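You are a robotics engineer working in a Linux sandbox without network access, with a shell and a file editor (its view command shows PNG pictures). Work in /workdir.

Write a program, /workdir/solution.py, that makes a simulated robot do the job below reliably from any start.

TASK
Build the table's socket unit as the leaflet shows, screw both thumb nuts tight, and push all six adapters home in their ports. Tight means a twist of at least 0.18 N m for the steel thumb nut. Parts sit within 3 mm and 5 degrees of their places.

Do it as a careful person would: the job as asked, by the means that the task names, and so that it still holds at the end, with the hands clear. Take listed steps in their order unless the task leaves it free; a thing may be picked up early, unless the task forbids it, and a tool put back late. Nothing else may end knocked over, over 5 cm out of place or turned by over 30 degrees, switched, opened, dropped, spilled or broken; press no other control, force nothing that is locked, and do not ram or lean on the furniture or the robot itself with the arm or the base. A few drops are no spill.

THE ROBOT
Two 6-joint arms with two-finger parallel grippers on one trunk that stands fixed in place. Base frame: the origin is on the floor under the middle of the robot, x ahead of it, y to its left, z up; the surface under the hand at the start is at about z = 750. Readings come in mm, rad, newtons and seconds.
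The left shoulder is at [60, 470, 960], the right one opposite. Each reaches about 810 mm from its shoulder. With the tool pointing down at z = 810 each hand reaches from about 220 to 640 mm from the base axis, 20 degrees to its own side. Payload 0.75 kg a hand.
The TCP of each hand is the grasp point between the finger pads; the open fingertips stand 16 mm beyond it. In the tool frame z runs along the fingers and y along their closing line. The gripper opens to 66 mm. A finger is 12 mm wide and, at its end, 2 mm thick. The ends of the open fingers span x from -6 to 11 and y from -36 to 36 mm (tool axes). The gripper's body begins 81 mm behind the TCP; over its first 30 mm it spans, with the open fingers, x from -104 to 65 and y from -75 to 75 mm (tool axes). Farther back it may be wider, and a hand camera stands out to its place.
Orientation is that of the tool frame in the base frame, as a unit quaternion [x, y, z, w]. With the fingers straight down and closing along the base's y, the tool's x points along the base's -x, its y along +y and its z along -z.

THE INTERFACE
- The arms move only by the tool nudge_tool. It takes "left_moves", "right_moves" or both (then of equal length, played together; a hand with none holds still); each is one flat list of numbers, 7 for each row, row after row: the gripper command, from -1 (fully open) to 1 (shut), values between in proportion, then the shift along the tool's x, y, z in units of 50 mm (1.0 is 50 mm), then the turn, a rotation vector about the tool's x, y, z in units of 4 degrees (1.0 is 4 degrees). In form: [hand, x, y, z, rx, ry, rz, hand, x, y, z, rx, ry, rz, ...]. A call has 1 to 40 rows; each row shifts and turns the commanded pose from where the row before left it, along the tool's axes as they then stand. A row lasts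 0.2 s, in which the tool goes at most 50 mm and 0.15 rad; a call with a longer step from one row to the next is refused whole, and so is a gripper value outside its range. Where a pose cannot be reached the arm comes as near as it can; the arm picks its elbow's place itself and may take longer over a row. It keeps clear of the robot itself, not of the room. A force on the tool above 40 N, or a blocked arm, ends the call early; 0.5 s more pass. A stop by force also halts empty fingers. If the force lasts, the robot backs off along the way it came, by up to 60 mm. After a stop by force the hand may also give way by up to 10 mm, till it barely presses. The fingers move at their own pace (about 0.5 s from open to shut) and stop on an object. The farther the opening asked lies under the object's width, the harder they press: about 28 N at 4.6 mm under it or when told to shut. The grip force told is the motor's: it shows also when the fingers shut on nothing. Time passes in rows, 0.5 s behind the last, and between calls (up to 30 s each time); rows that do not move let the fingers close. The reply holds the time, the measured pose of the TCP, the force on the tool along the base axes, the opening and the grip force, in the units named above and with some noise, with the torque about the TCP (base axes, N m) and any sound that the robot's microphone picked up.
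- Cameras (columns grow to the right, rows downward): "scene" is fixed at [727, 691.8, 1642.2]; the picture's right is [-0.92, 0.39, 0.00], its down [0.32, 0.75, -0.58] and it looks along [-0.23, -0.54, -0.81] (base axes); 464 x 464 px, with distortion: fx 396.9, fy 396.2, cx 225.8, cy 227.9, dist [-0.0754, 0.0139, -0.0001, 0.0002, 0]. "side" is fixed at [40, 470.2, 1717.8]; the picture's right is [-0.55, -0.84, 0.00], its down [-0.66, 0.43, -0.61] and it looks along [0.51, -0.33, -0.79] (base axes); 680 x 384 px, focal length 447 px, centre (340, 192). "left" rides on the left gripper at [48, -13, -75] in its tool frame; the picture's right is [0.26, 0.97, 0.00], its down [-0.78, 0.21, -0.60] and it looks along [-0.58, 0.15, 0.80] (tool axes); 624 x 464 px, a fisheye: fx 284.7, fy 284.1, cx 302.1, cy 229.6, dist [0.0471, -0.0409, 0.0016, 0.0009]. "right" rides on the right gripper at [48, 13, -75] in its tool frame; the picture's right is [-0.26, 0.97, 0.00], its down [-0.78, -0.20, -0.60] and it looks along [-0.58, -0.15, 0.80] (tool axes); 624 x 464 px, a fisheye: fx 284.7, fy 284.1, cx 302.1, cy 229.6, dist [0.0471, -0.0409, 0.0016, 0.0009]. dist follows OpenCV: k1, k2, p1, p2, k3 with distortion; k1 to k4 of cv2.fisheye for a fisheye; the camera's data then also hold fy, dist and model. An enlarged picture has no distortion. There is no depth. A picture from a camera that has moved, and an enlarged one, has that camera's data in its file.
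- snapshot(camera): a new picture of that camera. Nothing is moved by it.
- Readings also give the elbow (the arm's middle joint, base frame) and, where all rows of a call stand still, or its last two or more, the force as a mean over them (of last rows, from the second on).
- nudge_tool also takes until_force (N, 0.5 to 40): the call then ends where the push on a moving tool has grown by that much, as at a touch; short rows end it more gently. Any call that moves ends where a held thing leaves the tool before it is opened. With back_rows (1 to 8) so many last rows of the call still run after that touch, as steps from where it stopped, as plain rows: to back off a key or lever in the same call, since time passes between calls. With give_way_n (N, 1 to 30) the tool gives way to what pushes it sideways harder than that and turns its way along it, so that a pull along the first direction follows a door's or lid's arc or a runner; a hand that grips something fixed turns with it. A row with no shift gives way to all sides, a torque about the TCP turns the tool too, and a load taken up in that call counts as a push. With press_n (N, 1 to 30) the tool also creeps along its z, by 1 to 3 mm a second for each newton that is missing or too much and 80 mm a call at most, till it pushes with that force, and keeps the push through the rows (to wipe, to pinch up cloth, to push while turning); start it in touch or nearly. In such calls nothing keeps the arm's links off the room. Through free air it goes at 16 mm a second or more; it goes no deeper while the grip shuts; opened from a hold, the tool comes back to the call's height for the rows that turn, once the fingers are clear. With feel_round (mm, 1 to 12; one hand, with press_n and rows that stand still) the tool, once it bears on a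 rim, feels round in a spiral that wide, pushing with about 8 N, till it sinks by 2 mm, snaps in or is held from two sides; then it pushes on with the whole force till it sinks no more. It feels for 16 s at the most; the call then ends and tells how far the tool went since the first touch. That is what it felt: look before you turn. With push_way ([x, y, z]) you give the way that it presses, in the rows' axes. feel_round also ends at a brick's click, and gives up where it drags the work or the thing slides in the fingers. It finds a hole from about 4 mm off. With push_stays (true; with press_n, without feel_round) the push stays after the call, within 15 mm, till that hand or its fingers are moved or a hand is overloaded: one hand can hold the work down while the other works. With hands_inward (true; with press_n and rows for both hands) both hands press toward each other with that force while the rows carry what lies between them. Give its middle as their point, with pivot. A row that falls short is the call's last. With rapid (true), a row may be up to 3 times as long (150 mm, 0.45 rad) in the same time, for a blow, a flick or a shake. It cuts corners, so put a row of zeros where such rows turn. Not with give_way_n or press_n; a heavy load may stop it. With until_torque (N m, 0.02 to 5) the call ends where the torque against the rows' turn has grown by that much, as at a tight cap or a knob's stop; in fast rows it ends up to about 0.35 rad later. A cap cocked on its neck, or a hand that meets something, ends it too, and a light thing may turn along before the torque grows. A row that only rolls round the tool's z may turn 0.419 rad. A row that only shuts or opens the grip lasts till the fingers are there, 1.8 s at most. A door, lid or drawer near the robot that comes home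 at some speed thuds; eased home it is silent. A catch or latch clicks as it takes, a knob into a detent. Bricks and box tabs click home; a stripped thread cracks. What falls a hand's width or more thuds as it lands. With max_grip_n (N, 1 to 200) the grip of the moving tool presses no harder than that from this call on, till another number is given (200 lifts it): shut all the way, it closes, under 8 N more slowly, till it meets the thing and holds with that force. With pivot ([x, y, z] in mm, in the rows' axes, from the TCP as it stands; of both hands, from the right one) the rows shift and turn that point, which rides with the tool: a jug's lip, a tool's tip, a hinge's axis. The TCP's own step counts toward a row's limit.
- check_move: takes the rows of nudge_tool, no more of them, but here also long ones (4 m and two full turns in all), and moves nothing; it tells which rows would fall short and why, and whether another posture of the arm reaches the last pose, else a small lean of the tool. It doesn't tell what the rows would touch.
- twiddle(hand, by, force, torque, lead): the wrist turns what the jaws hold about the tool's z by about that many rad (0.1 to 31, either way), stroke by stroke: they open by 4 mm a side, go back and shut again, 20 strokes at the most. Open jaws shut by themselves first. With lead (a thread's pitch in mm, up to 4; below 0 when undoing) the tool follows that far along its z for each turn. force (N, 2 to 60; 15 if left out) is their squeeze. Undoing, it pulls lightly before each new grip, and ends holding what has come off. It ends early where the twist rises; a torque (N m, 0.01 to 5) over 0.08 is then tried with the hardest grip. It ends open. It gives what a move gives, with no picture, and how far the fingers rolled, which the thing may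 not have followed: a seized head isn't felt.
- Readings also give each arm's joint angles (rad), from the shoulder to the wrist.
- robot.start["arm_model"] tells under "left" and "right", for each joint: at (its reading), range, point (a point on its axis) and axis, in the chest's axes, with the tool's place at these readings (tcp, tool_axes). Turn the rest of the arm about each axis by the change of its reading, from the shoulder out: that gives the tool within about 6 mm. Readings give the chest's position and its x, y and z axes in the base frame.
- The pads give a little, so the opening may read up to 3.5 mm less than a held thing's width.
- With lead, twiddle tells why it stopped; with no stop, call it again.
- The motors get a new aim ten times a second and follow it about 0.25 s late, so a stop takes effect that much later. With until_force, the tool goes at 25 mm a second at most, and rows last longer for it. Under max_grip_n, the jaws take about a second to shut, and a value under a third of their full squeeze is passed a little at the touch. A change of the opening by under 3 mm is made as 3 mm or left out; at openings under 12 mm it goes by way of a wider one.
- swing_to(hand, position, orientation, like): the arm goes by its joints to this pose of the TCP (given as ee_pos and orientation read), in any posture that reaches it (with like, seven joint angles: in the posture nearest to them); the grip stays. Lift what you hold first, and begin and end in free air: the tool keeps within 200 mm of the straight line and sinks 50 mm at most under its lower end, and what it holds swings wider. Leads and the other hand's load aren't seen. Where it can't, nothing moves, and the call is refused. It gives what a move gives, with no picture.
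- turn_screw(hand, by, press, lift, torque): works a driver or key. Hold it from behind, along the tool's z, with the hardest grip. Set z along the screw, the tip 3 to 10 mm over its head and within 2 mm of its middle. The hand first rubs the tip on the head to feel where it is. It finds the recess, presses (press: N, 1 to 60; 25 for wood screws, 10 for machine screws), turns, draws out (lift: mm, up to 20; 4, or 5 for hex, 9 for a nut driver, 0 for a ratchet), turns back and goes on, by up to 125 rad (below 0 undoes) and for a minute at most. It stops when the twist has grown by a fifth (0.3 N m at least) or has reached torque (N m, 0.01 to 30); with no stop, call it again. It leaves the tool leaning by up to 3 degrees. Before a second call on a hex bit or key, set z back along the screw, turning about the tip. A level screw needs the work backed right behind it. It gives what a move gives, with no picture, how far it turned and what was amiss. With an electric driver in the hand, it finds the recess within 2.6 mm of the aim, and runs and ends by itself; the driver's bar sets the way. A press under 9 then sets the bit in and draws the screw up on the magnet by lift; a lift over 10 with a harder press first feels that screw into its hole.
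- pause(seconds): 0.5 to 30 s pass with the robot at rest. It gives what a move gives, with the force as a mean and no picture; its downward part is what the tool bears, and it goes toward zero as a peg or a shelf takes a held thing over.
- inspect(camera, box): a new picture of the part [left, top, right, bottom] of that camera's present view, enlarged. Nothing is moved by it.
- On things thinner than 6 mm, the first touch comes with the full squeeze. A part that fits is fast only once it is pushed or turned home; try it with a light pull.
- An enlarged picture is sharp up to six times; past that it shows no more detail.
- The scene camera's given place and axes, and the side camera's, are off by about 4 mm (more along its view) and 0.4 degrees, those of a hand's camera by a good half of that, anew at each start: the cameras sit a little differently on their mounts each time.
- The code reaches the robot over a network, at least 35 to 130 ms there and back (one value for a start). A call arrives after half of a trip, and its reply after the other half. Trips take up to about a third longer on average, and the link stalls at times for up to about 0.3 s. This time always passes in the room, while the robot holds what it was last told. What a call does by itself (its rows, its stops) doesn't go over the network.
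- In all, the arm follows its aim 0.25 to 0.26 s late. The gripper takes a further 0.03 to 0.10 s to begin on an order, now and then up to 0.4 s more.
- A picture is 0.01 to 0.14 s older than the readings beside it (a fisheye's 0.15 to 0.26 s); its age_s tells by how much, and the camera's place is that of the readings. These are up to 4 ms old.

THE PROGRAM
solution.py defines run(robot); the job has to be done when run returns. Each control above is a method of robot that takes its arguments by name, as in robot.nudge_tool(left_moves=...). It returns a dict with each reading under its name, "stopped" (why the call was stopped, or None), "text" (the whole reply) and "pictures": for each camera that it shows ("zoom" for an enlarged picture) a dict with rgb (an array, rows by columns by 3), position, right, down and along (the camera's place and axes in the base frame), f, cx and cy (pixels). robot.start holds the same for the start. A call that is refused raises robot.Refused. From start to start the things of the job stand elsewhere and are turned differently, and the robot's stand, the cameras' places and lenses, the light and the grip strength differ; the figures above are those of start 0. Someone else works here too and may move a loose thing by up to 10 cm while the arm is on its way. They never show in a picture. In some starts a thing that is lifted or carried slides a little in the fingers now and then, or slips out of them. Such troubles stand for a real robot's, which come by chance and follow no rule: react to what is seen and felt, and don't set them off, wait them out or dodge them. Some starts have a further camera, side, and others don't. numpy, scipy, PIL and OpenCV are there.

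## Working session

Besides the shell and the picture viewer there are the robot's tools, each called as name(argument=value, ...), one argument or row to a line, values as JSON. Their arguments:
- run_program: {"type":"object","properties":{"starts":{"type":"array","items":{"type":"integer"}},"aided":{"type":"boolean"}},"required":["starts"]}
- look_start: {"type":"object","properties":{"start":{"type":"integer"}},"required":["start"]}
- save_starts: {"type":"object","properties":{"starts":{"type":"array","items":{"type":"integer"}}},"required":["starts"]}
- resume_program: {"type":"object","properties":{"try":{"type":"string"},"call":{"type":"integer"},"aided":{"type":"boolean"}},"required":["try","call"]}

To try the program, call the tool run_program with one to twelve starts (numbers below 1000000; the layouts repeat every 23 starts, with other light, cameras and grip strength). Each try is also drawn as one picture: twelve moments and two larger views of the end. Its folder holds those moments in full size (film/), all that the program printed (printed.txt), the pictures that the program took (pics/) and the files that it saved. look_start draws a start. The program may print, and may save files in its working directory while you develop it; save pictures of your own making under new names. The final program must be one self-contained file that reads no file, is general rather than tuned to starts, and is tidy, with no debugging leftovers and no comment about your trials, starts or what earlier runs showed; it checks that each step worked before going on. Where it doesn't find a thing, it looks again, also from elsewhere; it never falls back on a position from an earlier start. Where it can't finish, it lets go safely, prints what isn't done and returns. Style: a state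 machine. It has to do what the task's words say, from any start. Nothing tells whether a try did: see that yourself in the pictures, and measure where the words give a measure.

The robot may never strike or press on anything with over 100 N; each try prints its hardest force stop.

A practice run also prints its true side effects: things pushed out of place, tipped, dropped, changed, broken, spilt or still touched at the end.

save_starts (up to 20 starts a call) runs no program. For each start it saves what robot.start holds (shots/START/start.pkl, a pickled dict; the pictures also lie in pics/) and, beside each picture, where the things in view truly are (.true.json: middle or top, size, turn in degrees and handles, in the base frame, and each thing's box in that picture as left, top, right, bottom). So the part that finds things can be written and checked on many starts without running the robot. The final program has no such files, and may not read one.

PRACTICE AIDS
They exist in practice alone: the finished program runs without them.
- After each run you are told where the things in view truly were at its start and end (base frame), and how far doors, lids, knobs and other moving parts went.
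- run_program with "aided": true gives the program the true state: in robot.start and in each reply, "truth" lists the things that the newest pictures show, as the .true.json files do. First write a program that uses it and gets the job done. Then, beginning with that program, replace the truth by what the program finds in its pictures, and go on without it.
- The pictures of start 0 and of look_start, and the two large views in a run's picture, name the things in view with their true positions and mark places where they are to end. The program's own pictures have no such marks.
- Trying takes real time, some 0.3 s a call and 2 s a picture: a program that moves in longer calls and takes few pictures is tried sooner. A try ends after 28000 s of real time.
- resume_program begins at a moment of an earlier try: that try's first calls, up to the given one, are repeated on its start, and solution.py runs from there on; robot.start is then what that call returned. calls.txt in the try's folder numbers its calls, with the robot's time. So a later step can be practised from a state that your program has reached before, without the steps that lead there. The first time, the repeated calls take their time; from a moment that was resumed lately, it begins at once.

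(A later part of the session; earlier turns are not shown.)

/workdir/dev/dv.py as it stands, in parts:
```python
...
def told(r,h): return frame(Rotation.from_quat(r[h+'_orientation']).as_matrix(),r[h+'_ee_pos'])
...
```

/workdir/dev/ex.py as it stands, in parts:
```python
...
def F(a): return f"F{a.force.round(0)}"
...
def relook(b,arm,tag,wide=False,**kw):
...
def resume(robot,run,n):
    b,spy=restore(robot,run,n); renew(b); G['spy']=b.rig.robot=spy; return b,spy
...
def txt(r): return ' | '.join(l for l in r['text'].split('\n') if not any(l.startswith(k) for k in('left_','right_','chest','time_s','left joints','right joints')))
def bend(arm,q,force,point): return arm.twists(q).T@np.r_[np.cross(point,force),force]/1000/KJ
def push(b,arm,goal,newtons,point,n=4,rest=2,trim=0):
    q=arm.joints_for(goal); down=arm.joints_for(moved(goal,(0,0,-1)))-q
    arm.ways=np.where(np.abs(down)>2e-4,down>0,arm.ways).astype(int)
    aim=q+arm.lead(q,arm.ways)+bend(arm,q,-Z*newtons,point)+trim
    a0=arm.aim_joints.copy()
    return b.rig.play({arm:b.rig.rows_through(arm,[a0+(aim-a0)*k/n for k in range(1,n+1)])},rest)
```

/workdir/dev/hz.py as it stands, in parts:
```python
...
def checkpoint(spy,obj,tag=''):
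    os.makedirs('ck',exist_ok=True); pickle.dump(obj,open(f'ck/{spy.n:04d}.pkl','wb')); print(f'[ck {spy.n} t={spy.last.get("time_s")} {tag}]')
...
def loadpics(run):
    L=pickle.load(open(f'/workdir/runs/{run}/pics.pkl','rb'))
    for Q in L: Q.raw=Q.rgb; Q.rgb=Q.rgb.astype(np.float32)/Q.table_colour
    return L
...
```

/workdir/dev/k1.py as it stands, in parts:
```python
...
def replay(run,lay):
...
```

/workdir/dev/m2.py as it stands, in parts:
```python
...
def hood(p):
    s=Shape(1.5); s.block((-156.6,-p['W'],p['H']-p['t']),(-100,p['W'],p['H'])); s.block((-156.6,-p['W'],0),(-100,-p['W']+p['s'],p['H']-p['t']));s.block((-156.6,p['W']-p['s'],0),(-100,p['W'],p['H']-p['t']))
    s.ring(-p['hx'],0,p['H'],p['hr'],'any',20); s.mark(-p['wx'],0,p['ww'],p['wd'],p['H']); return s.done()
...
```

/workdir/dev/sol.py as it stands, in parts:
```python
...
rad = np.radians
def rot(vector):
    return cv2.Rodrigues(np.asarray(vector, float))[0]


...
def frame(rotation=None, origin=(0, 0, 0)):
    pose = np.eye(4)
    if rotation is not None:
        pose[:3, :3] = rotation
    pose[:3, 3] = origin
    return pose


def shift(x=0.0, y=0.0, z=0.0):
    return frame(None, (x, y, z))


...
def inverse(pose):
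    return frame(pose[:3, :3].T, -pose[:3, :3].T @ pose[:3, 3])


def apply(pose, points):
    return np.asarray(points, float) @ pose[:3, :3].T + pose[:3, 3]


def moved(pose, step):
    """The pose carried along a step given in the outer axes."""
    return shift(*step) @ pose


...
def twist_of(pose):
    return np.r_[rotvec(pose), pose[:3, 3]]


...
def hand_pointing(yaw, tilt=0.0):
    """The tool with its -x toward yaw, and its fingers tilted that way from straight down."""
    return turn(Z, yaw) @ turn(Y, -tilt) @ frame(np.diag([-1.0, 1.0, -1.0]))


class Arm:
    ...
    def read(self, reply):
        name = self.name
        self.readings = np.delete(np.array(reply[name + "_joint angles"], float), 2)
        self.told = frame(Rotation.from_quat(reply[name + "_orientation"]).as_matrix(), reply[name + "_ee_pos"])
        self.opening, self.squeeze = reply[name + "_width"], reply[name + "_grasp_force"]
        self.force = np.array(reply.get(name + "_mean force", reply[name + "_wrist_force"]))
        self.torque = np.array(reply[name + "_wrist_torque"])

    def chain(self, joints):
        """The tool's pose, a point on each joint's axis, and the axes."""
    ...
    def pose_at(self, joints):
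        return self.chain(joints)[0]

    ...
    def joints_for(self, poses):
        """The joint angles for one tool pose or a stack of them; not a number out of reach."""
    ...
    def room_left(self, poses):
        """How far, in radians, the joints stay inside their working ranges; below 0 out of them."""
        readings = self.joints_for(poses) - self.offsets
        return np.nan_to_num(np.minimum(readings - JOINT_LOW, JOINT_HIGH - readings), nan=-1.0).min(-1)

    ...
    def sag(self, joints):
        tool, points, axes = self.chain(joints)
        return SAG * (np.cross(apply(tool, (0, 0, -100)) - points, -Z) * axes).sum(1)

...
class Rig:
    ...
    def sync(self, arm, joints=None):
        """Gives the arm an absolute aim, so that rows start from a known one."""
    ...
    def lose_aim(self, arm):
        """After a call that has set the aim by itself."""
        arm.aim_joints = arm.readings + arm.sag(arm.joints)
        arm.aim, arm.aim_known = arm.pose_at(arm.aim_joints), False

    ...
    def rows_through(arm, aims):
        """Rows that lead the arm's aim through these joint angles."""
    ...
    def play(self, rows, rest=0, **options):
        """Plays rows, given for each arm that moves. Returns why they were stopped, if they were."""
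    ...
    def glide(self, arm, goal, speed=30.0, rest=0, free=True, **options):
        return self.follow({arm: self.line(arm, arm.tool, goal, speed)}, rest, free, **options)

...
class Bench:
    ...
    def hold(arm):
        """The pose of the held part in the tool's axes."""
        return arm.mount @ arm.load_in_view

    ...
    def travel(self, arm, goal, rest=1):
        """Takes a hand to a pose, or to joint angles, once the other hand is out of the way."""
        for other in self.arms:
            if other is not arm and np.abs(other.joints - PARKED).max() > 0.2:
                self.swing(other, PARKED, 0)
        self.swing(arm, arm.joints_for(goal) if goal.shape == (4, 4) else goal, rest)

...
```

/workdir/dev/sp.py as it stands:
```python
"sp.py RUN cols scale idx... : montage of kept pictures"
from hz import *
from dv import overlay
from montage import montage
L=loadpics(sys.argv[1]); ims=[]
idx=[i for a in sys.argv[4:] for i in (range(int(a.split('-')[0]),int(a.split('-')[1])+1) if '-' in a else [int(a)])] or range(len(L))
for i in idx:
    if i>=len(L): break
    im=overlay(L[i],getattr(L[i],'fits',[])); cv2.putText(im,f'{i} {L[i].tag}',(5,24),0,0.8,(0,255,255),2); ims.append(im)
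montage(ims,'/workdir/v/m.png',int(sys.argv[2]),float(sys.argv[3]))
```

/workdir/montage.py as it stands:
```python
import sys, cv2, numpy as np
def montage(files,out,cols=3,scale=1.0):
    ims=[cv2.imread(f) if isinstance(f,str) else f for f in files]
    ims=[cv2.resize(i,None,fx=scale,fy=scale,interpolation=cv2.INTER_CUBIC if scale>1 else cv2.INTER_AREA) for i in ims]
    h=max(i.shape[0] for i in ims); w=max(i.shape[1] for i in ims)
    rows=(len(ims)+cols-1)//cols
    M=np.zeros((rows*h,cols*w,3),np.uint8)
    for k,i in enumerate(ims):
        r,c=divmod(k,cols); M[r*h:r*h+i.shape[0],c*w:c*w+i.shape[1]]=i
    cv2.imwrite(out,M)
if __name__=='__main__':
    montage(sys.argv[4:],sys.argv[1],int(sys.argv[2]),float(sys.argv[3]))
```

View /workdir/v/m.png

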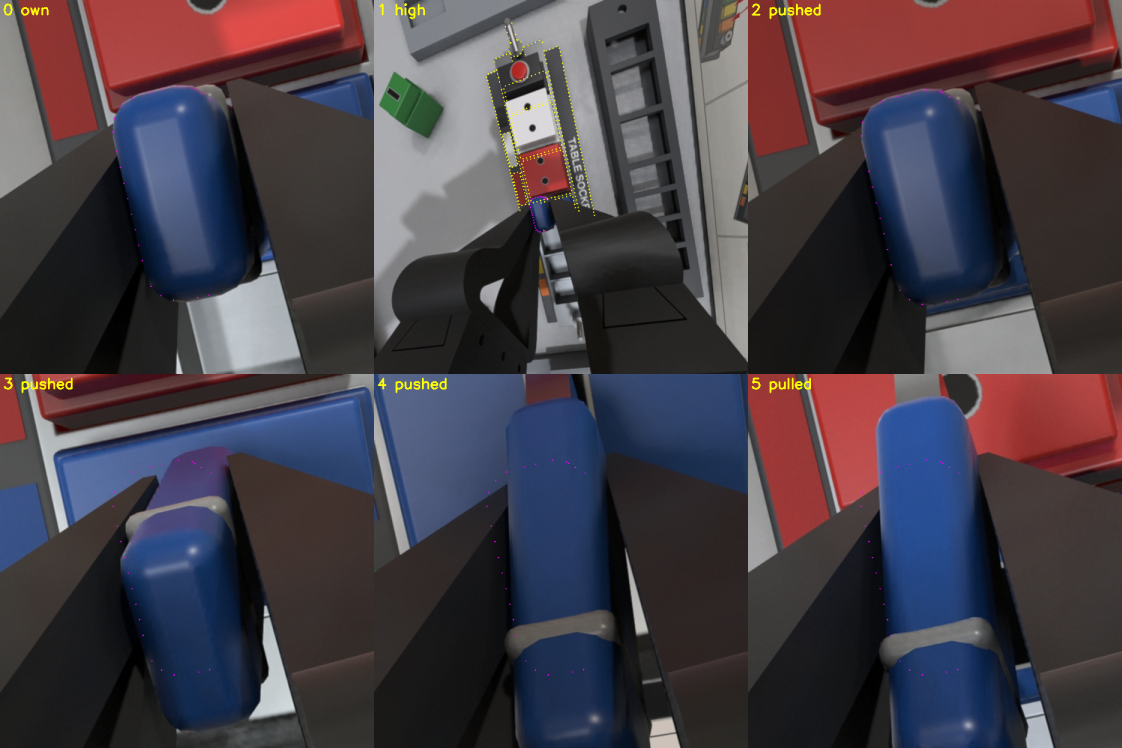

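```bash
cd /workdir/dev && cat > k5.py <<'E'
from ex import *
b=pickle.load(open('/workdir/runs/015_start17/ck/0161.pkl','rb')); a=b.rig.right; aim=a.aim
L=pickle.load(open('/workdir/runs/018_start17/log.pkl','rb'))
for n,name,kw,r in L:
    if name!='nudge_tool': continue
    for row in np.reshape(kw['right_moves'],(-1,7)): aim=aim@frame(rot(row[4:]*rad(4)),row[1:4]*50)
    a.read(r); qa=a.joints_for(aim); T,pts,ax=a.chain(a.readings); Fv=a.force; M=a.torque
    tau=np.array([ax[k]@(np.cross((T[:3,3]-pts[k])/1000,Fv)+M) for k in range(6)])
    print(n,'e',((qa-a.readings-a.sag(a.joints))*1000).round(),'tau',-tau.round(2),'M',M,'F',Fv.round())
print(a.readings)
E
python3 k5.py; python3 sp.py 012_start2 8 0.25; python3 - <<'E'
import sys; sys.path.insert(0,'/workdir/dev')
from hz import *
L=loadpics('012_start2'); print([(i,p.tag) for i,p in enumerate(L)])
E
```

```text
162 e [  2. -13.  -3.  -2.  12.   6.] tau [ 2.27 -0.63  4.05 -0.15  4.75 -0.07] M [ 0.26 -0.19 -0.21] F [20. 14. -5.]
165 e [ 1. 14.  6.  4. -6. -1.] tau [-0.6   0.72 -1.01  0.05 -1.56  0.02] M [-0.23  0.22  0.17] F [-6. -4.  3.]
166 e [ 1. 12. 11.  3. -8.  0.] tau [-0.34  1.1  -0.02 -0.03 -0.79  0.06] M [-0.26  0.24  0.23] F [-2. -2.  3.]
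167 e [ 1. 12.  9. -0. -3.  3.] tau [ 0.27  2.84  2.12 -0.28  0.53  0.06] M [-0.28  0.21  0.21] F [3. 2. 4.]
168 e [-1. 22. 14. -9. -3. -3.] tau [ 0.61  6.24  3.77 -0.93  0.53 -0.04] M [-0.01  0.37  0.19] F [ 2.  1. 10.]
169 e [ -3.  30.  20. -16.  -0.  -4.] tau [-0.52  7.28  3.15 -1.22 -0.38 -0.11] M [ 0.27  0.05 -0.1 ] F [-4. -3. 12.]
171 e [ -9.  48.  13. -30.  16.   4.] tau [-1.05  9.66  4.89 -1.63  0.38 -0.02] M [ 0.53 -0.29 -0.2 ] F [-4. -1. 15.]
172 e [-13.  58.  22. -28.  13.  -3.] tau [-0.94 12.6   6.86 -1.98  0.93 -0.04] M [ 0.54 -0.24 -0.18] F [-3. -0. 20.]
173 e [-16.  68.  29. -33.  11.  -3.] tau [-1.37 15.68  7.85 -2.37  0.45 -0.1 ] M [ 0.61 -0.2  -0.21] F [-6. -2. 25.]
175 e [-11.  68.  37. -40.   4.  -4.] tau [-0.64 18.12 10.23 -2.51  1.29 -0.1 ] M [0.18 0.39 0.08] F [ 1.  2. 29.]
176 e [-20.  80.  43. -39.  13. -12.] tau [-1.51 20.   11.77 -2.87  2.08 -0.17] M [ 0.38  0.21 -0.08] F [ 1.  5. 31.]
177 e [-28.  92.  50. -41.  21. -21.] tau [-2.54 21.12 12.39 -3.11  2.14 -0.27] M [ 0.32  0.3  -0.15] F [ 0.  6. 33.]
179 e [-0.  7. 12.  5. -9. -7.] tau [-0.    1.15 -0.08 -0.15 -0.77 -0.06] M [-0.11  0.32  0.07] F [-2. -2.  3.]
180 e [-1.  3.  9.  6. -6. -1.] tau [-0.55 -0.4  -1.18  0.21 -1.2   0.08] M [-0.24  0.17  0.22] F [-4. -3.  1.]
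[0.63 0.97 0.85 0.56 1.03 1.96]
[(0, 'green'), (1, 'green'), (2, 'green'), (3, 'white'), (4, 'white'), (5, 'white'), (6, 'red'), (7, 'black'), (8, 'black'), (9, 'black'), (10, 'yellow'), (11, 'yellow'), (12, 'blueorange'), (13, 'blueorange'), (14, 'mtray'), (15, 'mtray'), (16, 'mtray'), (17, 'hoodend'), (18, 'hoodend'), (19, 'hoodend'), (20, 'charger'), (21, 'charger'), (22, 'charger'), (23, 'charger'), (24, 'nutside'), (25, 'nutside'), (26, 'nutpin'), (27, 'nutpin'), (28, 'blueA'), (29, 'blueA'), (30, 'blueA'), (31, 'orangeA'), (32, 'orangeA'), (33, 'orangeA'), (34, 'greenA'), (35, 'greenA'), (36, 'greenA'), (37, 'yellowA'), (38, 'yellowA'), (39, 'yellowA'), (40, 'atray'), (41, 'atray'), (42, 'atray'), (43, 'leaflet'), (44, 'leaflet')]
```

```bash
cd /workdir && sed -i 's/^KJ=.*/KJ=np.array([80,260,260,70,100,30.])/' dev/ex.py && cat > solution.py <<'E'
import sys; sys.path.insert(0,'/workdir/dev')
from ex import *
@logged
def run(robot):
    spy=G['spy']=Spy(robot); rig=Rig(spy); a=rig.right; D=[]
    for x in rig.arms: rig.sync(x)
    travel(rig,rig.left,PARK,BLIND); a.grip=1.0
    def note(tag):
        r=rig.reply; D.append(dict(tag=tag,qa=a.aim_joints.copy(),q=a.readings.copy(),told=a.told.copy(),F=a.force.copy(),M=a.torque.copy(),t=r['time_s']))
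    for i,(y,yaw,tilt) in enumerate(((-20,90,35),(-60,120,40),(-60,0,40),(20,60,50),(-60,60,0),(-20,240,-35))):
        T=shift(290,y,766+4)@hand_pointing(rad(yaw),rad(tilt))
        if a.room_left(T)<0.05: print('skip',i); continue
        travel(rig,a,moved(T,(0,0,60)),BLIND); rig.glide(a,moved(T,(0,0,20)),rest=2); note((i,'free')); f0=a.force[2]
        for k in range(14):
            z=a.told[2,3]; q=a.joints_for(moved(a.aim,(0,0,-4))); rig.play({a:rig.rows_through(a,[q])},2); note((i,'down'))
            if a.force[2]>10 and z-a.told[2,3]<1.5: break
        T0=a.tool; tip=apply(T0,(0,0,16))
        for f in ((0,0,10),(0,0,18),(0,0,26),(6,0,26),(-6,0,26),(0,6,26),(0,-6,26),(0,0,26),(0,0,15),(0,0,5)):
            q=a.joints_for(T0); aim=q+a.sag(q)+bend(a,q,-np.array(f,float),tip); a0=a.aim_joints.copy()
            s=rig.play({a:rig.rows_through(a,[a0+(aim-a0)*k/3 for k in(1,2,3)])},3)
            if s: print('stopped',s); rig.sync(a); break
            note((i,f)); print(i,f,F(a),'dq',((a.joints-q)*1000).round(),fp(inverse(T0)@a.tool))
        rig.glide(a,moved(T0,(0,0,50)),free=False)
    pickle.dump(D,open('D.pkl','wb'))
E
```

```text
(no output)
```

run_program(
  starts=[17,4],
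)

```text
start 17: the program ran to its end; ended at 140 s after 82 calls; force stops 0; side effects: none; picture: runs/019_start17/film.png
truly, at the start (base frame, mm): switch module middle [568.0, 416.0, 772.0], turned -99.0 degrees; mains module middle [420.0, 345.0, 776.0], turned -90.0 degrees; mains module middle [401.0, 32.0, 771.0], turned -56.0 degrees; data module middle [600.0, 360.0, 776.0], turned -90.0 degrees; video module middle [378.0, 143.0, 771.0], turned 130.0 degrees; network module middle [691.0, 361.0, 771.0], turned 45.0 degrees; audio module middle [600.0, 305.0, 776.0], turned -90.0 degrees; socket hood middle [621.0, 13.0, 760.0], turned -90.0 degrees; charger middle [711.0, -355.0, 761.0], turned -134.0 degrees; charger middle [372.0, -157.0, 761.0], turned -178.0 degrees; memory stick middle [500.0, -255.0, 790.0], turned -90.0 degrees; video receiver middle [555.0, -345.0, 795.0], turned -90.0 degrees; network adapter middle [605.0, -345.0, 788.0], turned -90.0 degrees; audio receiver middle [555.0, -255.0, 786.0], turned -90.0 degrees; steel thumb nut middle [413.0, -66.0, 758.0], turned 113.0 degrees; steel thumb nut middle [420.0, -340.0, 766.0], turned -90.0 degrees
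truly, at the end (base frame, mm): switch module middle [568.0, 416.0, 772.0], turned -99.0 degrees; mains module middle [420.0, 345.0, 776.0], turned -90.0 degrees; mains module middle [401.0, 32.0, 771.0], turned -56.0 degrees; data module middle [600.0, 360.0, 776.0], turned -90.0 degrees; video module middle [378.0, 143.0, 771.0], turned 130.0 degrees; network module middle [691.0, 361.0, 771.0], turned 45.0 degrees; audio module middle [600.0, 305.0, 776.0], turned -90.0 degrees; socket hood middle [621.0, 13.0, 760.0], turned -90.0 degrees; charger middle [711.0, -355.0, 761.0], turned -134.0 degrees; charger middle [372.0, -157.0, 761.0], turned -178.0 degrees; memory stick middle [500.0, -255.0, 790.0], turned -90.0 degrees; video receiver middle [555.0, -345.0, 795.0], turned -90.0 degrees; network adapter middle [605.0, -345.0, 788.0], turned -90.0 degrees; audio receiver middle [555.0, -255.0, 786.0], turned -90.0 degrees; steel thumb nut middle [413.0, -66.0, 758.0], turned 113.0 degrees; steel thumb nut middle [420.0, -340.0, 766.0], turned -90.0 degrees

start 4: the program ran to its end; ended at 138 s after 85 calls; force stops 0; side effects: none; picture: runs/019_start4/film.png
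truly, at the start (base frame, mm): switch module middle [472.0, 45.0, 772.0], turned -88.0 degrees; mains module middle [470.0, 245.0, 776.0], turned -90.0 degrees; mains module middle [593.0, 317.0, 771.0], turned 93.0 degrees; data module middle [650.0, 260.0, 776.0], turned -90.0 degrees; video module middle [470.0, 150.0, 776.0], turned -90.0 degrees; network module middle [493.0, 318.0, 771.0], turned -14.0 degrees; audio module middle [650.0, 205.0, 776.0], turned -90.0 degrees; socket hood middle [669.0, -75.0, 760.0], turned -89.0 degrees; charger middle [435.0, -506.0, 761.0], turned 12.0 degrees; charger middle [423.0, -313.0, 766.0], turned -2.0 degrees; memory stick middle [550.0, -355.0, 790.0], turned -90.0 degrees; video receiver middle [605.0, -445.0, 795.0], turned -90.0 degrees; network adapter middle [655.0, -445.0, 788.0], turned -90.0 degrees; audio receiver middle [605.0, -355.0, 786.0], turned -90.0 degrees; steel thumb nut middle [428.0, -245.0, 758.0], turned 147.0 degrees; steel thumb nut middle [470.0, -440.0, 766.0], turned -90.0 degrees
truly, at the end (base frame, mm): switch module middle [472.0, 45.0, 772.0], turned -88.0 degrees; mains module middle [470.0, 245.0, 776.0], turned -90.0 degrees; mains module middle [593.0, 317.0, 771.0], turned 93.0 degrees; data module middle [650.0, 260.0, 776.0], turned -90.0 degrees; video module middle [470.0, 150.0, 776.0], turned -90.0 degrees; network module middle [493.0, 318.0, 771.0], turned -14.0 degrees; audio module middle [650.0, 205.0, 776.0], turned -90.0 degrees; socket hood middle [669.0, -75.0, 760.0], turned -89.0 degrees; charger middle [435.0, -506.0, 761.0], turned 12.0 degrees; charger middle [423.0, -313.0, 766.0], turned -2.0 degrees; memory stick middle [550.0, -355.0, 790.0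], turned -90.0 degrees; video receiver middle [605.0, -445.0, 795.0], turned -90.0 degrees; network adapter middle [655.0, -445.0, 788.0], turned -90.0 degrees; audio receiver middle [605.0, -355.0, 786.0], turned -90.0 degrees; steel thumb nut middle [428.0, -245.0, 758.0], turned 147.0 degrees; steel thumb nut middle [470.0, -440.0, 766.0], turned -90.0 degrees
```

```bash
cd /workdir/dev && cut -c1-150 ../runs/019_start17/log.txt | awk 'NR%10==3||NR%10==8||NR%10==1' ; cat > k6.py <<'E'
from ex import *
st=pickle.load(open(f'/workdir/shots/5/start.pkl','rb')); a=Arm('right',st)
for run in ('019_start17','019_start4'):
    D=pickle.load(open(f'/workdir/runs/{run}/D.pkl','rb')); print(run,len(D))
    e=np.array([x['qa']-x['q']-a.sag(x['q']) for x in D]); tau=[]
    for x in D:
        T,pts,ax=a.chain(x['q']); tau.append([-ax[k]@(np.cross((T[:3,3]-pts[k])/1000,x['F'])+x['M']) for k in range(6)])
    tau=np.array(tau)
    for k in range(6):
        A=np.c_[tau[:,k],np.ones(len(D))]; c=np.linalg.lstsq(A,e[:,k],rcond=None)[0]; A2=np.c_[e[:,k],np.ones(len(D))]; c2=np.linalg.lstsq(A2,tau[:,k],rcond=None)[0]
        print(k,'K between %.1f and %.1f'%(c2[0],1/c[0]),'e sd %.1f'%(e[:,k].std()*1000),'res %.1f'%((e[:,k]-A@c).std()*1000))
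E
python3 k6.py
```

```text
0 (0, 0, 10) F[1. 1. 8.] dq [ 0.  2. -2. -9.  0.  6.] [-0.  -0.1  0. ] r[-0.05 -0.   -0.15]
0 (0, 0, 26) F[ 1. -0. 25.] dq [ 0.  2. -2. -9. -2.  4.] [ 0.2 -0.3  0.1] r[ 0.16  0.1  -0.31]
0 (0, 0, 26) F[ 0.  1. 24.] dq [ 0.  2.  0.  0. -2. -5.] [ 0.2 -0.4  0.1] r[ 0.11 -0.   -0.2 ]
1 (0, 0, 10) F[-3. -1. 10.] dq [-1.  1. -4. -7.  2.  4.] [ 0.1  0.  -0.1] r[-0.09  0.05  0.03]
1 (0, 0, 26) F[-1. -1. 27.] dq [ 1. -1. -1. -5. -6. -5.] [0.3 0.  0. ] r[ 0.12  0.24 -0.48]
1 (0, 0, 26) F[ 1. -0. 28.] dq [ 1. -1. -1. -7. -6. -1.] [0.3 0.  0. ] r[ 0.2   0.35 -0.41]
2 (0, 0, 10) F[-0. -2.  8.] dq [ 1.  2. -3.  1.  1. -3.] [ 0.1 -0.1 -0.1] r[ 0.11  0.   -0.04]
2 (0, 0, 26) F[-1.  4. 23.] dq [-1.  0. -3.  7. -2. -8.] [-0.1  0.   0.2] r[ 0.11  0.15 -0.04]
2 (0, 0, 26) F[-6. -3. 23.] dq [-2.  0. -4.  8. -2. -6.] [-0.2  0.   0.2] r[0.04 0.26 0.11]
skip 3
4 (0, 0, 18) F[-2. -2.  8.] dq [-27.   7. -12. -15.  14.   4.] [ -0.2 -14.6   0.1] r[0.81 0.45 1.27]
4 (0, -6, 26) F[ -5. -12.  17.] dq [-27.   7. -13. -13.  14.   0.] [ -0.2 -14.7   0.2] r[0.65 0.5  1.17]
4 (0, 0, 5) F[ 1.  2. -2.] dq [-27.   7. -13. -13.  10.   0.] [ -1.5 -14.6  -0.1] r[0.67 0.24 1.17]
real 80 s
019_start17 71
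0 K between 38.6 and 106.2 e sd 17.6 res 14.0
1 K between 271.3 and 296.2 e sd 14.8 res 4.3
2 K between 153.9 and 307.8 e sd 12.9 res 9.1
3 K between 43.7 and 69.9 e sd 14.9 res 9.2
4 K between 40.4 and 275.1 e sd 7.8 res 7.2
5 K between 2.8 and 30.8 e sd 7.9 res 7.6
019_start4 74
0 K between 45.0 and 102.2 e sd 16.4 res 12.2
1 K between 232.2 and 275.1 e sd 15.5 res 6.1
2 K between 222.1 and 316.9 e sd 10.0 res 5.5
3 K between 45.5 and 57.6 e sd 16.5 res 7.6
4 K between 67.7 and 256.8 e sd 7.3 res 6.3
5 K between 2.3 and 99.4 e sd 6.9 res 6.8
```

```bash
cd /workdir/dev && grep '^4 ' ../runs/019_start17/log.txt | cut -c1-150;  grep '^4 ' ../runs/019_start4/log.txt | cut -c1-150; python3 - <<'E'
from ex import *
D=pickle.load(open(f'/workdir/runs/019_start17/D.pkl','rb')); 
for x in D:
    if x['tag'][0]==4: print(x['tag'],((x['qa']-x['q'])*1000).round(),x['told'][:3,3],x['F'],x['M'])
print(x['q'])
E
```

```text
4 (0, 0, 10) F[-5. -8.  1.] dq [-25.   3. -12. -15.  14.   5.] [ -0.5 -14.6  -0.8] r[0.81 0.45 1.27]
4 (0, 0, 18) F[-2. -2.  8.] dq [-27.   7. -12. -15.  14.   4.] [ -0.2 -14.6   0.1] r[0.81 0.45 1.27]
4 (0, 0, 26) F[ 3.  6. 17.] dq [-27.   5. -12. -13.  12.   2.] [ -0.3 -14.7   0.2] r[0.71 0.4  1.17]
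4 (6, 0, 26) F[ 3. -4. 17.] dq [-25.   5. -10. -17.  12.   5.] [  0.  -14.7   0.2] r[0.87 0.35 1.12]
4 (-6, 0, 26) F[-4.  4. 18.] dq [-27.   7. -13. -15.  14.   2.] [ -0.5 -14.7   0.2] r[0.65 0.5  1.17]
4 (0, 6, 26) F[-0.  5. 16.] dq [-27.   7. -13. -13.  14.   0.] [ -0.2 -14.8   0.1] r[0.65 0.5  1.17]
4 (0, -6, 26) F[ -5. -12.  17.] dq [-27.   7. -13. -13.  14.   0.] [ -0.2 -14.7   0.2] r[0.65 0.5  1.17]
4 (0, 0, 26) F[ 2.  4. 18.] dq [-27.   7. -13. -13.  15.  -2.] [ -0.3 -14.7   0.2] r[0.65 0.5  1.02]
4 (0, 0, 15) F[-2. -3.  7.] dq [-27.   7. -13. -12.  15.  -3.] [ -0.2 -14.5   0.1] r[0.55 0.44 1.02]
4 (0, 0, 5) F[ 1.  2. -2.] dq [-27.   7. -13. -13.  10.   0.] [ -1.5 -14.6  -0.1] r[0.67 0.24 1.17]
4 (0, 0, 10) F[-4. -6.  1.] dq [-26.   2.  -3. -12.   8.   1.] [  0.4 -14.1  -0.1] r[0.57 0.18 1.17]
4 (0, 0, 18) F[-2. -3.  8.] dq [-26.   2.  -3. -14.   8.   4.] [  0.5 -14.1   0.1] r[0.67 0.24 1.17]
4 (0, 0, 26) F[ 2.  2. 17.] dq [-24.   3.  -3. -16.   6.   6.] [  0.4 -14.    0.3] r[0.77 0.29 1.17]
4 (6, 0, 26) F[ 9.  5. 19.] dq [-24.   3.  -5. -17.   6.   8.] [  0.1 -13.6   0.4] r[0.83 0.19 1.27]
4 (-6, 0, 26) F[-9. -6. 19.] dq [-24.   3.  -5. -17.   9.   4.] [  0.5 -14.3   0.3] r[0.87 0.35 1.01]
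4 (0, 6, 26) F[-2.  3. 16.] dq [-24.   3.  -6. -16.  11.   3.] [  0.5 -14.1   0.4] r[0.71 0.39 1.01]
4 (0, -6, 26) F[ 2. -2. 20.] dq [-24.   3.  -6. -16.   9.   4.] [  0.2 -14.    0.3] r[0.77 0.29 1.01]
4 (0, 0, 26) F[ 1.  1. 20.] dq [-24.   3.  -5. -17.   9.   6.] [  0.4 -14.    0.4] r[0.87 0.35 1.01]
4 (0, 0, 15) F[2. 3. 7.] dq [-24.   3.  -5. -16.   9.   4.] [  0.4 -14.    0.1] r[0.77 0.29 1.01]
4 (0, 0, 5) F[ 2.  3. -3.] dq [-24.   2.  -5. -12.   6.   4.] [ -0.2 -13.4  -0.3] r[0.57 0.18 1.27]
(4, 'free') [ 31.   0.  17.  16. -11.  -8.] [305.8 -62.7 798.3] [0.61 0.39 4.23] [-0.32  0.07  0.02]
(4, 'down') [ 31.   1.  17.  16. -10.  -8.] [306.2 -62.1 795.4] [1.15 1.5  4.52] [-0.31  0.09  0.07]
(4, 'down') [ 29.  -0.  18.  16. -12.  -8.] [306.1 -62.3 790.8] [-0.37 -0.12  4.35] [-0.31  0.12  0.03]
(4, 'down') [ 29.   1.  19.  16. -14.  -8.] [306.2 -62.  787.7] [1.01 1.27 4.45] [-0.32  0.1   0.02]
(4, 'down') [ 29.   4.  16.  16. -13.  -8.] [305.8 -62.4 784.3] [0.94 1.88 4.26] [-0.34  0.11  0.04]
(4, 'down') [ 29.   2.  17.  16. -11.  -8.] [306.  -62.1 779.1] [ 0.24 -0.08  4.2 ] [-0.33  0.14  0.03]
(4, 'down') [ 29.   3.  16.  16. -13.  -8.] [305.8 -62.1 775.4] [0.16 0.11 4.16] [-0.33  0.14  0.  ]
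(4, 'down') [ 29.   2.  16.  16. -15.  -8.] [305.9 -62.3 771.7] [0.54 0.47 4.18] [-0.32  0.12  0.03]
(4, 'down') [ 29.   2.  17.  16. -11.  -8.] [305.9 -62.1 767.3] [0.62 0.87 4.48] [-0.33  0.15  0.04]
(4, 'down') [ 31.   8.  17.  16. -18.  -8.] [305.9 -62.3 766. ] [-0.96 -2.62 11.17] [-0.39  0.23 -0.02]
(4, (0, 0, 10)) [ 25.  -4.  15.  16. -14.  -5.] [318.6 -69.5 766.9] [-5.47 -8.08  1.34] [ 0.32 -0.11 -0.08]
(4, (0, 0, 18)) [ 27.   6.  22.  16. -13.  -4.] [318.4 -69.8 766. ] [-1.52 -1.85  8.3 ] [ 0.06 -0.01  0.01]
(4, (0, 0, 26)) [ 27.  23.  29.  14. -11.  -2.] [318.6 -69.8 765.9] [ 3.12  5.76 17.44] [-0.45  0.25  0.  ]
(4, (6, 0, 26)) [55. 25. 32. 30. -4. -5.] [318.4 -70.  765.9] [ 2.73 -3.51 17.49] [ 0.21 -0.1  -0.02]
(4, (-6, 0, 26)) [ -4.  18.  26.   4. -20.  -2.] [318.7 -69.6 765.9] [-3.67  3.63 18.43] [-0.43  0.18  0.07]
(4, (0, 6, 26)) [ 8. 25. 38.  7. -2. -0.] [318.6 -69.9 766. ] [-0.4   5.44 16.01] [ 0.21 -0.23  0.1 ]
(4, (0, -6, 26)) [ 45.  17.  22.  21. -24.  -0.] [318.5 -69.8 765.9] [ -4.79 -11.53  17.08] [ 0.05 -0.16  0.07]
(4, (0, 0, 26)) [ 27.  21.  30.  14. -14.   2.] [318.6 -69.8 765.9] [ 2.12  3.64 17.75] [-0.46  0.2   0.03]
(4, (0, 0, 15)) [ 27.   1.  20.  13. -14.   3.] [318.4 -69.7 766. ] [-2.39 -3.06  6.68] [ 0.17 -0.22  0.05]
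(4, (0, 0, 5)) [ 27. -18.  11.  13. -10.  -0.] [319.1 -68.7 766.2] [ 1.26  2.12 -2.31] [-0.13  0.19 -0.06]
[ 1.    0.7   1.54 -0.02  0.89  0.02]
```

```bash
cd /workdir/dev && python3 - <<'E'
from ex import *
from k1 import replay
L=pickle.load(open('/workdir/runs/019_start17/log.pkl','rb')); T={n:(r,kw) for n,_,kw,r in L}
for x in replay('019_start17',17):
    if x['h']=='right' and 52<x['n']<66 or x['rows']>8: print(x['n'],x['rows'],x['t'],((x['qa']-x['qm']-x['sag'])*1000).round(),x['q'],txt(T[x['n']][0]))
E
```

```text
4 21 8.9 [ -1.  12.   1. -12.   1.  16.] [ 0.97  0.47  1.86  0.89  0.43 -1.36] 
23 9 40.8 [-3.  9. -4.  1.  5.  5.] [ 0.8   0.53  1.8   0.95  0.86 -1.97] 
41 25 74.2 [ 6. 12. -3. -8.  3. 10.] [ 1.32  0.53  1.79 -0.94  0.88  1.97] 
53 6 90.5 [ 32.  47.  23.  38. -23.   5.] [ 1.33  0.69  1.79 -1.06  0.81  2.15] right hand out of reach, approached as far as the arm can: row 1 (row 1: the arm would meet the robot's body; short by 4.0 mm and 0.0 rad)
54 6 92.3 [-29.  45.  20.  21. -12.   1.] [ 1.32  0.69  1.79 -1.06  0.81  2.15] 
55 6 94.2 [-16.  51.  31.  35.  -8.  -2.] [ 1.32  0.69  1.79 -1.06  0.81  2.15] 
56 6 96.0 [ 21.  41.  16.  12. -31.  11.] [ 1.32  0.69  1.79 -1.06  0.81  2.15] 
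57 6 97.9 [  2.  46.  23.  25. -18.   6.] [ 1.32  0.69  1.79 -1.06  0.81  2.15] 
58 6 99.7 [  2.  27.  14.  11. -10.   6.] [ 1.32  0.69  1.79 -1.06  0.81  2.15] 
59 6 101.6 [34.  9.  7.  9. -7.  4.] [ 1.29  0.69  1.79 -1.07  0.81  2.15] 
60 4 103.0 [29. -9. 15. 22. -4. -6.] [ 1.3   0.56  1.79 -1.    0.87  2.03] 
61 14 106.5 [24. 21. -1. 15.  5. -6.] [ 1.03  0.56  1.53 -0.02  1.04  0.02] 
62 6 108.3 [29. 21. 20. 18. -9. -8.] [ 1.03  0.63  1.54 -0.01  0.96  0.02] 
63 3 109.6 [ 30.  23.  21.  17. -10.  -7.] [ 1.03  0.64  1.54 -0.01  0.95  0.02] 
64 3 110.8 [ 30.  20.  24.  17. -14.  -7.] [ 1.03  0.65  1.54 -0.01  0.94  0.02] 
65 3 112.1 [ 30.  23.  23.  16. -13.  -7.] [ 1.03  0.65  1.54 -0.01  0.93  0.02] 
```

```bash
cd /workdir
cat > solution.py <<'E'
import sys; sys.path.insert(0,'/workdir/dev')
from ex import *
@logged
def run(robot):
    b,spy=resume(robot,'015_start17',161); rig=b.rig; arm=rig.right; p=arm.load
    for a in b.arms: a.read(robot.start)
    seat=shift(BAYS['blue'],0,50); H=b.housing
    tool=lambda h,d=(0,0):H@shift(*d)@seat@shift(z=h)@inverse(b.hold(arm))
    rel=lambda:inverse(H@seat)@arm.tool@b.hold(arm)
    plug=lambda:[(t['centre'],t['yaw'],t['tilt']) for t in spy.things if t['name'] in('memory stick','data module')]
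    rig.glide(arm,tool(35),rest=1,free=False)
    relook(b,arm,'own'); H2=relook(b,arm,'high',True); H=b.housing if H2 is None else H2; print(fp(rel()),plug())
    pt=apply(H@seat,(0,0,0))
    for d in ((0,0),(1.5,0),(3,0),(-1.5,0),(0,-1.5),(0,1.5),(1.5,-1.5)):
        rig.glide(arm,tool(18,d),speed=10,free=False); rig.glide(arm,tool(12,d),speed=5,free=False); print(d,'at 12',fp(rel()))
        for h,n in ((7,0),(5,3)):
            s=push(b,arm,tool(h,d),n,pt); print('   push',h,n,fp(rel()),F(arm),s,txt(rig.reply))
        relook(b,arm,'touch'); print('    ',fp(rel()),plug())
        if rel()[2,3]<6: break
    checkpoint(spy,b)
    for h,n in ((0,4),(0,8),(0,12),(0,16),(0,20),(0,25),(0,30)):
        s=push(b,arm,tool(h,d),n,pt); print('push',h,n,fp(rel()),F(arm),'dq',((arm.joints-arm.joints_for(tool(rel()[2,3])))*1000).round(),s,txt(rig.reply))
        if n in(8,16,30): relook(b,arm,'pushed'); print('    ',fp(rel()),plug())
        if s: break
    if not arm.aim_known: rig.sync(arm)
    push(b,arm,arm.tool,0,pt); print('relaxed',fp(rel()),F(arm)); checkpoint(spy,b)
    for n in (-4,-8,-12,-18):
        s=push(b,arm,tool(2),n,pt); print('pull',n,fp(rel()),F(arm),s,txt(rig.reply))
        if rel()[2,3]>5: break
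    relook(b,arm,'pulled'); print('    ',fp(rel()),plug())
E
```

```text
(no output)
```

resume_program(
  try="015_start17",
  call=161,
  aided=true,
)

```text
start 17: the program ran to its end; ended at 288 s after 29 calls; force stops 0; side effects: su data plug is still touched; picture: runs/020_start17/film.png
truly, at the start (base frame, mm): switch module middle [568.0, 416.0, 772.0], turned -99.0 degrees; mains module middle [420.0, 345.0, 776.0], turned -90.0 degrees; mains module middle [401.0, 32.0, 771.0], turned -56.0 degrees; data module middle [600.0, 360.0, 776.0], turned -90.0 degrees; video module middle [378.0, 143.0, 771.0], turned 130.0 degrees; network module middle [691.0, 361.0, 771.0], turned 45.0 degrees; audio module middle [600.0, 305.0, 776.0], turned -90.0 degrees; socket hood middle [621.0, 13.0, 760.0], turned -90.0 degrees; charger middle [711.0, -355.0, 761.0], turned -134.0 degrees; charger middle [372.0, -157.0, 761.0], turned -178.0 degrees; memory stick middle [500.0, -255.0, 790.0], turned -90.0 degrees; video receiver middle [555.0, -345.0, 795.0], turned -90.0 degrees; network adapter middle [605.0, -345.0, 788.0], turned -90.0 degrees; audio receiver middle [555.0, -255.0, 786.0], turned -90.0 degrees; steel thumb nut middle [413.0, -66.0, 758.0], turned 113.0 degrees; steel thumb nut middle [420.0, -340.0, 766.0], turned -90.0 degrees
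truly, at the end (base frame, mm): switch module middle [515.0, 110.0, 780.0], turned -90.0 degrees; mains module middle [514.0, 71.0, 779.0], turned -90.0 degrees; mains module middle [515.0, 22.0, 779.0], turned -90.0 degrees; data module middle [517.0, -16.0, 792.0], turned -90.0 degrees; video module middle [378.0, 143.0, 771.0], turned 130.0 degrees; network module middle [691.0, 361.0, 771.0], turned 45.0 degrees; audio module middle [600.0, 305.0, 776.0], turned -90.0 degrees; socket hood middle [621.0, 13.0, 760.0], turned -90.0 degrees; charger middle [711.0, -355.0, 761.0], turned -134.0 degrees; charger middle [372.0, -157.0, 761.0], turned -178.0 degrees; memory stick middle [518.0, -14.0, 830.0], turned -90.0 degrees; video receiver middle [555.0, -345.0, 795.0], turned -90.0 degrees; network adapter middle [605.0, -345.0, 788.0], turned -90.0 degrees; audio receiver middle [555.0, -255.0, 786.0], turned -90.0 degrees; steel thumb nut middle [413.0, -66.0, 758.0], turned 113.0 degrees; steel thumb nut middle [420.0, -340.0, 766.0], turned -90.0 degrees
```

```bash
cd /workdir && cat runs/020_start17/log.txt | cut -c1-200; cd dev; python3 sp.py 012_start2 3 0.6 0 1 10 12 28 34
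```

```text
   own load sup 0.76 n 25 change [ 0.1  0.  -0.1] r[-0.17  0.71  0.19] housing None
   high load sup 0.89 n 25 change [ 0.1  0.1 -0.3] r[ 0.17 -1.07 -0.05] housing [ 0.1 -0.4  0.2] r[-0.04 -0.05  0.05]
[ 2.2  1.8 33.7] r[ 0.06 -0.34 -0.28] [([515.0, -18.0, 779.0], -90.0, 0), ([516.0, -20.0, 850.0], -91.0, 1)]
(0, 0) at 12 [-0.6  2.2 14.4] r[ 0.38  0.44 -0.32]
   push 7 0 [-0.4  2.3 10.9] r[ 0.4   0.42 -0.22] F[2. 1. 5.] None 
   push 5 3 [0.  1.  7.2] r[-0.04  0.48 -0.25] F[-11.  -8.   5.] None 
   touch load sup 0.76 n 23 change [ 0.  -0.   0.1] r[-0.06  1.18  0.02] housing None
     [-0.4  1.   7.2] r[ 0.02  1.66 -0.3 ] [([515.0, -18.0, 779.0], -90.0, 0), ([515.0, -18.0, 824.0], -91.0, 2)]
(1.5, 0) at 12 [ 3.1  2.1 16. ] r[-0.09  0.22 -0.13]
   push 7 0 [2.3 0.6 9. ] r[-0.04  0.33 -0.17] F[-10.  -8.   2.] None 
   push 5 3 [1.8 0.5 6.2] r[-0.08  0.39  0.02] F[-5. -4.  6.] None 
   touch load sup 0.68 n 24 change [-0.  -0.1  0.4] r[-0.15  0.49  0.14] housing None
     [1.5 0.5 5.8] r[-0.02  0.88 -0.18] [([514.0, -19.0, 779.0], -90.0, 0), ([514.0, -19.0, 823.0], -90.0, 1)]
[ck 174 t=None ]
push 0 4 [0.9 1.1 4.9] r[ 0.13  0.72 -0.3 ] F[-11.  -9.   9.] dq [ -6.  -6.  19.  15. -16. -14.] None 
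push 0 8 [0.5 1.  2.6] r[-0.02  0.56 -0.27] F[ 4.  2. 12.] dq [ -4.  -2.  10.  14. -11. -10.] None 
   pushed load sup 0.61 n 24 change [ 0.  -0.   0.1] r[-0.04  0.21  0.06] housing None
     [0.3 1.  2.5] r[-0.02  0.78 -0.33] [([515.0, -18.0, 779.0], -90.0, 0), ([515.0, -18.0, 820.0], -90.0, 1)]
push 0 12 [ 1.4  0.5 -1.9] r[-0.03  0.51 -0.07] F[ 0.  1. 12.] dq [ -4.  -3.  12.  14.  -9. -13.] None heard: snap
push 0 16 [ 1.3  0.6 -2.1] r[ 0.03  0.43 -0.17] F[ 0.  1. 17.] dq [ -4.  -6.  12.  11. -10. -10.] None 
   pushed load sup 0.63 n 25 change [ 0.1  0.1 -0.5] r[ 0.06 -0.61  0.02] housing None
     [ 1.7  0.6 -1.6] r[-0.03 -0.19 -0.16] [([514.0, -19.0, 779.0], -90.0, 0), ([514.0, -19.0, 815.0], -90.0, 0)]
push 0 20 [ 1.8  0.7 -1.6] r[0.07 0.24 0.  ] F[-2. -1. 21.] dq [-4. -3.  8.  5. -6. -9.] None 
push 0 25 [ 2.   0.7 -1.8] r[0.06 0.23 0.01] F[-4. -2. 26.] dq [ -4.  -4.  11.   9.  -8. -13.] None 
push 0 30 [ 1.9  0.6 -1.9] r[0.01 0.34 0.11] F[-0.  1. 31.] dq [ -4.  -4.  11.   9.  -8. -14.] None 
   pushed load sup 0.68 n 24 change [-0.1 -0.2  0.2] r[ 0.16 -0.38 -0.17] housing None
     [ 2.   0.4 -2.2] r[-0.05 -0.04  0.34] [([514.0, -19.0, 779.0], -90.0, 0), ([514.0, -19.0, 815.0], -90.0, 1)]
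relaxed [ 1.6  0.5 -1.8] r[-0.19  0.17  0.21] F[8. 5. 4.]
[ck 185 t=280.0 ]
pull -4 [ 0.9  1.1 -1.6] r[-0.05  0.28 -0.16] F[18. 12. -2.] None 
pull -8 [0.6 1.  0.4] r[-0.21  0.3  -0.21] F[ 5.  3. -5.] None 
pull -12 [-1.3  2.2  4.3] r[-0.07  0.81 -0.25] F[13.  9. -5.] None 
pull -18 [-3.9  4.5 13.3] r[ 0.64  1.58 -0.29] F[ 2.  1. -9.] None 
   pulled load sup 0.72 n 25 change [ 0.6  0.2 -0.1] r[-0.11  1.18  0.14] housing None
     [-4.7  4.7 13.7] r[ 0.67  2.76 -0.46] [([517.0, -16.0, 792.0], -90.0, 9), ([518.0, -14.0, 830.0], -90.0, 2)]
real 52 s
```

View /workdir/v/m.png

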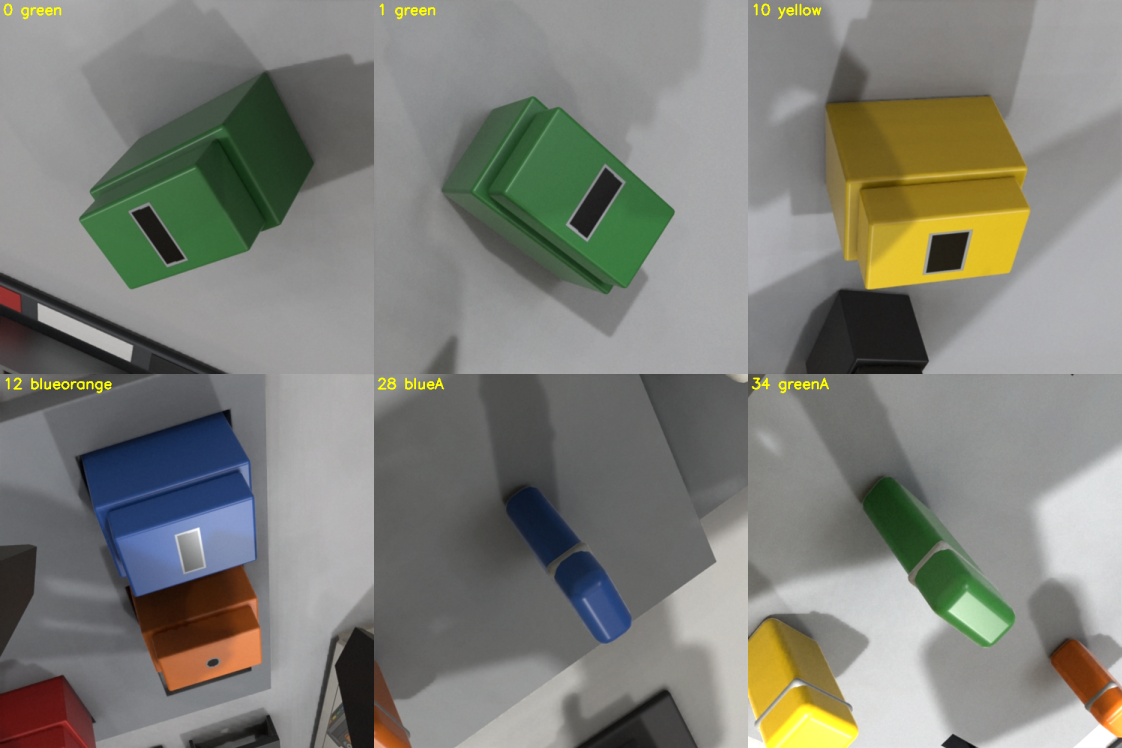

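```bash
cd /workdir
python3 - <<'E'
import pickle
L=pickle.load(open('/workdir/runs/020_start17/log.pkl','rb'))
for n,name,kw,r in L:
    if 'snap' in r['text']: print({k:v for k,v in r.items() if k not in('text','truth') and not k.startswith('left')})
L=pickle.load(open('/workdir/runs/019_start17/log.pkl','rb'))
for n,name,kw,r in L:
    if n==53: print([ (k,v) for k,v in r.items() if not k.startswith(('left','right_','chest')) and k!='text'])
L=pickle.load(open('/workdir/runs/015_start17/log.pkl','rb'))
for n,name,kw,r in L:
    if 'feel_round' in kw: print([ (k,v) for k,v in r.items() if not k.startswith(('left','right_','chest')) and k not in('text','truth')])
import sys; sys.path.insert(0,'/workdir/dev')
from ex import *
st=pickle.load(open(f'/workdir/shots/17/start.pkl','rb')); a=Arm('right',st); E=[]
for n,name,kw,r in L:
    if 'right_ee_pos' in r: a.read(r); E.append(twist_of(inverse(a.pose_at(a.readings))@a.told)*[1000,1000,1000,1,1,1])
print(np.mean(E,0),np.std(E,0))
E
grep -n "feel" runs/013_start*/log.txt runs/014*/log.txt | cut -c1-260 | head -20
```

```text
{'stopped': None, 'time_s': 270.3, 'right_ee_pos': [517.5, -28.1, 829.2], 'right_orientation': [0.668, 0.693, 0.188, -0.196], 'right_wrist_force': [-7.6, -4.5, 12.7], 'right_mean force': [0.21, 0.87, 12.47], 'right_wrist_torque': [0.31, -0.41, -0.19], 'right_width': 7.8, 'right_grasp_force': 32.9, 'right_joint angles': [0.632, 0.981, 0.0, 0.853, 0.527, 1.044, 1.957], 'right_elbow': [288.2, -303.0, 1078.0], "right joints allow a turn about the tool's z of": [1.047, -4.887], 'chest position': [-0.3, -0.1, 960.0], 'chest axes': [[1.0, 0.0, 0.0002], [0.0, 1.0, -0.0001], [-0.0002, 0.0001, 1.0]], 'heard': 'snap'}
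[('stopped', None), ('time_s', 90.5), ('right hand out of reach, approached as far as the arm can', "row 1 (row 1: the arm would meet the robot's body; short by 4.0 mm and 0.0 rad)"), ("right joints allow a turn about the tool's z of", [0.524, 0.0])]
[('stopped', 'stopped in row 2 (right hand): it sank and bears again, or is held from two sides; the commanded pose is now the measured one'), ('time_s', 299.8), ("right joints allow a turn about the tool's z of", [0.873, -5.061]), ('the right tool went since the first touch', [-0.1, -0.7, -10.0]), ('stopped in row 2 (right hand)', 'it sank and bears again, or is held from two sides; the commanded pose is now the measured one')]
[-0.16 -0.48  0.69  0.07 -0.16 -0.34] [0.92 1.01 0.94 0.43 0.29 0.44]
runs/013_start12/log.txt:24:   feel stopped in row 2 (left hand): it sank and bears again, or is held from two sides; the commanded pose is now the measured one [-0.4 -0.2  6.3] r[ 0.22  0.08 -0.21] F[-3.  3. 10.] 9.9]
runs/013_start17/log.txt:21:   feel None [-2.1  7.3 22.3] r[ 1.22 -1.71  0.11] F[ 5. -2. 11.] t the tool's z of: [3.665, -2.269]
runs/013_start17/log.txt:44:   feel stopped in row 2 (left hand): it sank and bears again, or is held from two sides; the commanded pose is now the measured one [-1.2 -0.7  5.3] r[0.11 0.09 0.04] F[ 1.  1. 10.] 0.0]
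runs/013_start5/log.txt:21:   feel None [ 5.7 -9.7 22.8] r[ 1.17 -0.76  3.75] F[ 4. -2. 11.] t the tool's z of: [2.094, -3.84]
runs/013_start5/log.txt:44:   feel None [ 5.4  6.1 23.5] r[ 1.39 -1.29  0.17] F[-0.  1. 11.] out the tool's z of: [1.92, -4.014]
runs/013_start5/log.txt:67:   feel stopped in row 2 (left hand): it sank and bears again, or is held from two sides; the commanded pose is now the measured one [-0.2  0.4  4.3] r[ 1.6  -0.18  1.37] F[-1.  2. 10.] 9.9]
runs/013_start5/log.txt:89:   feel stopped in row 2 (left hand): it sank and bears again, or is held from two sides; the commanded pose is now the measured one [-5.  -0.3 16.2] r[ 0.25 -0.66  0.84] F[ 1. -1. 11.] est axes: [[1.0, 0.0, 0.0002], [0.0, 1.0, -0.00
```

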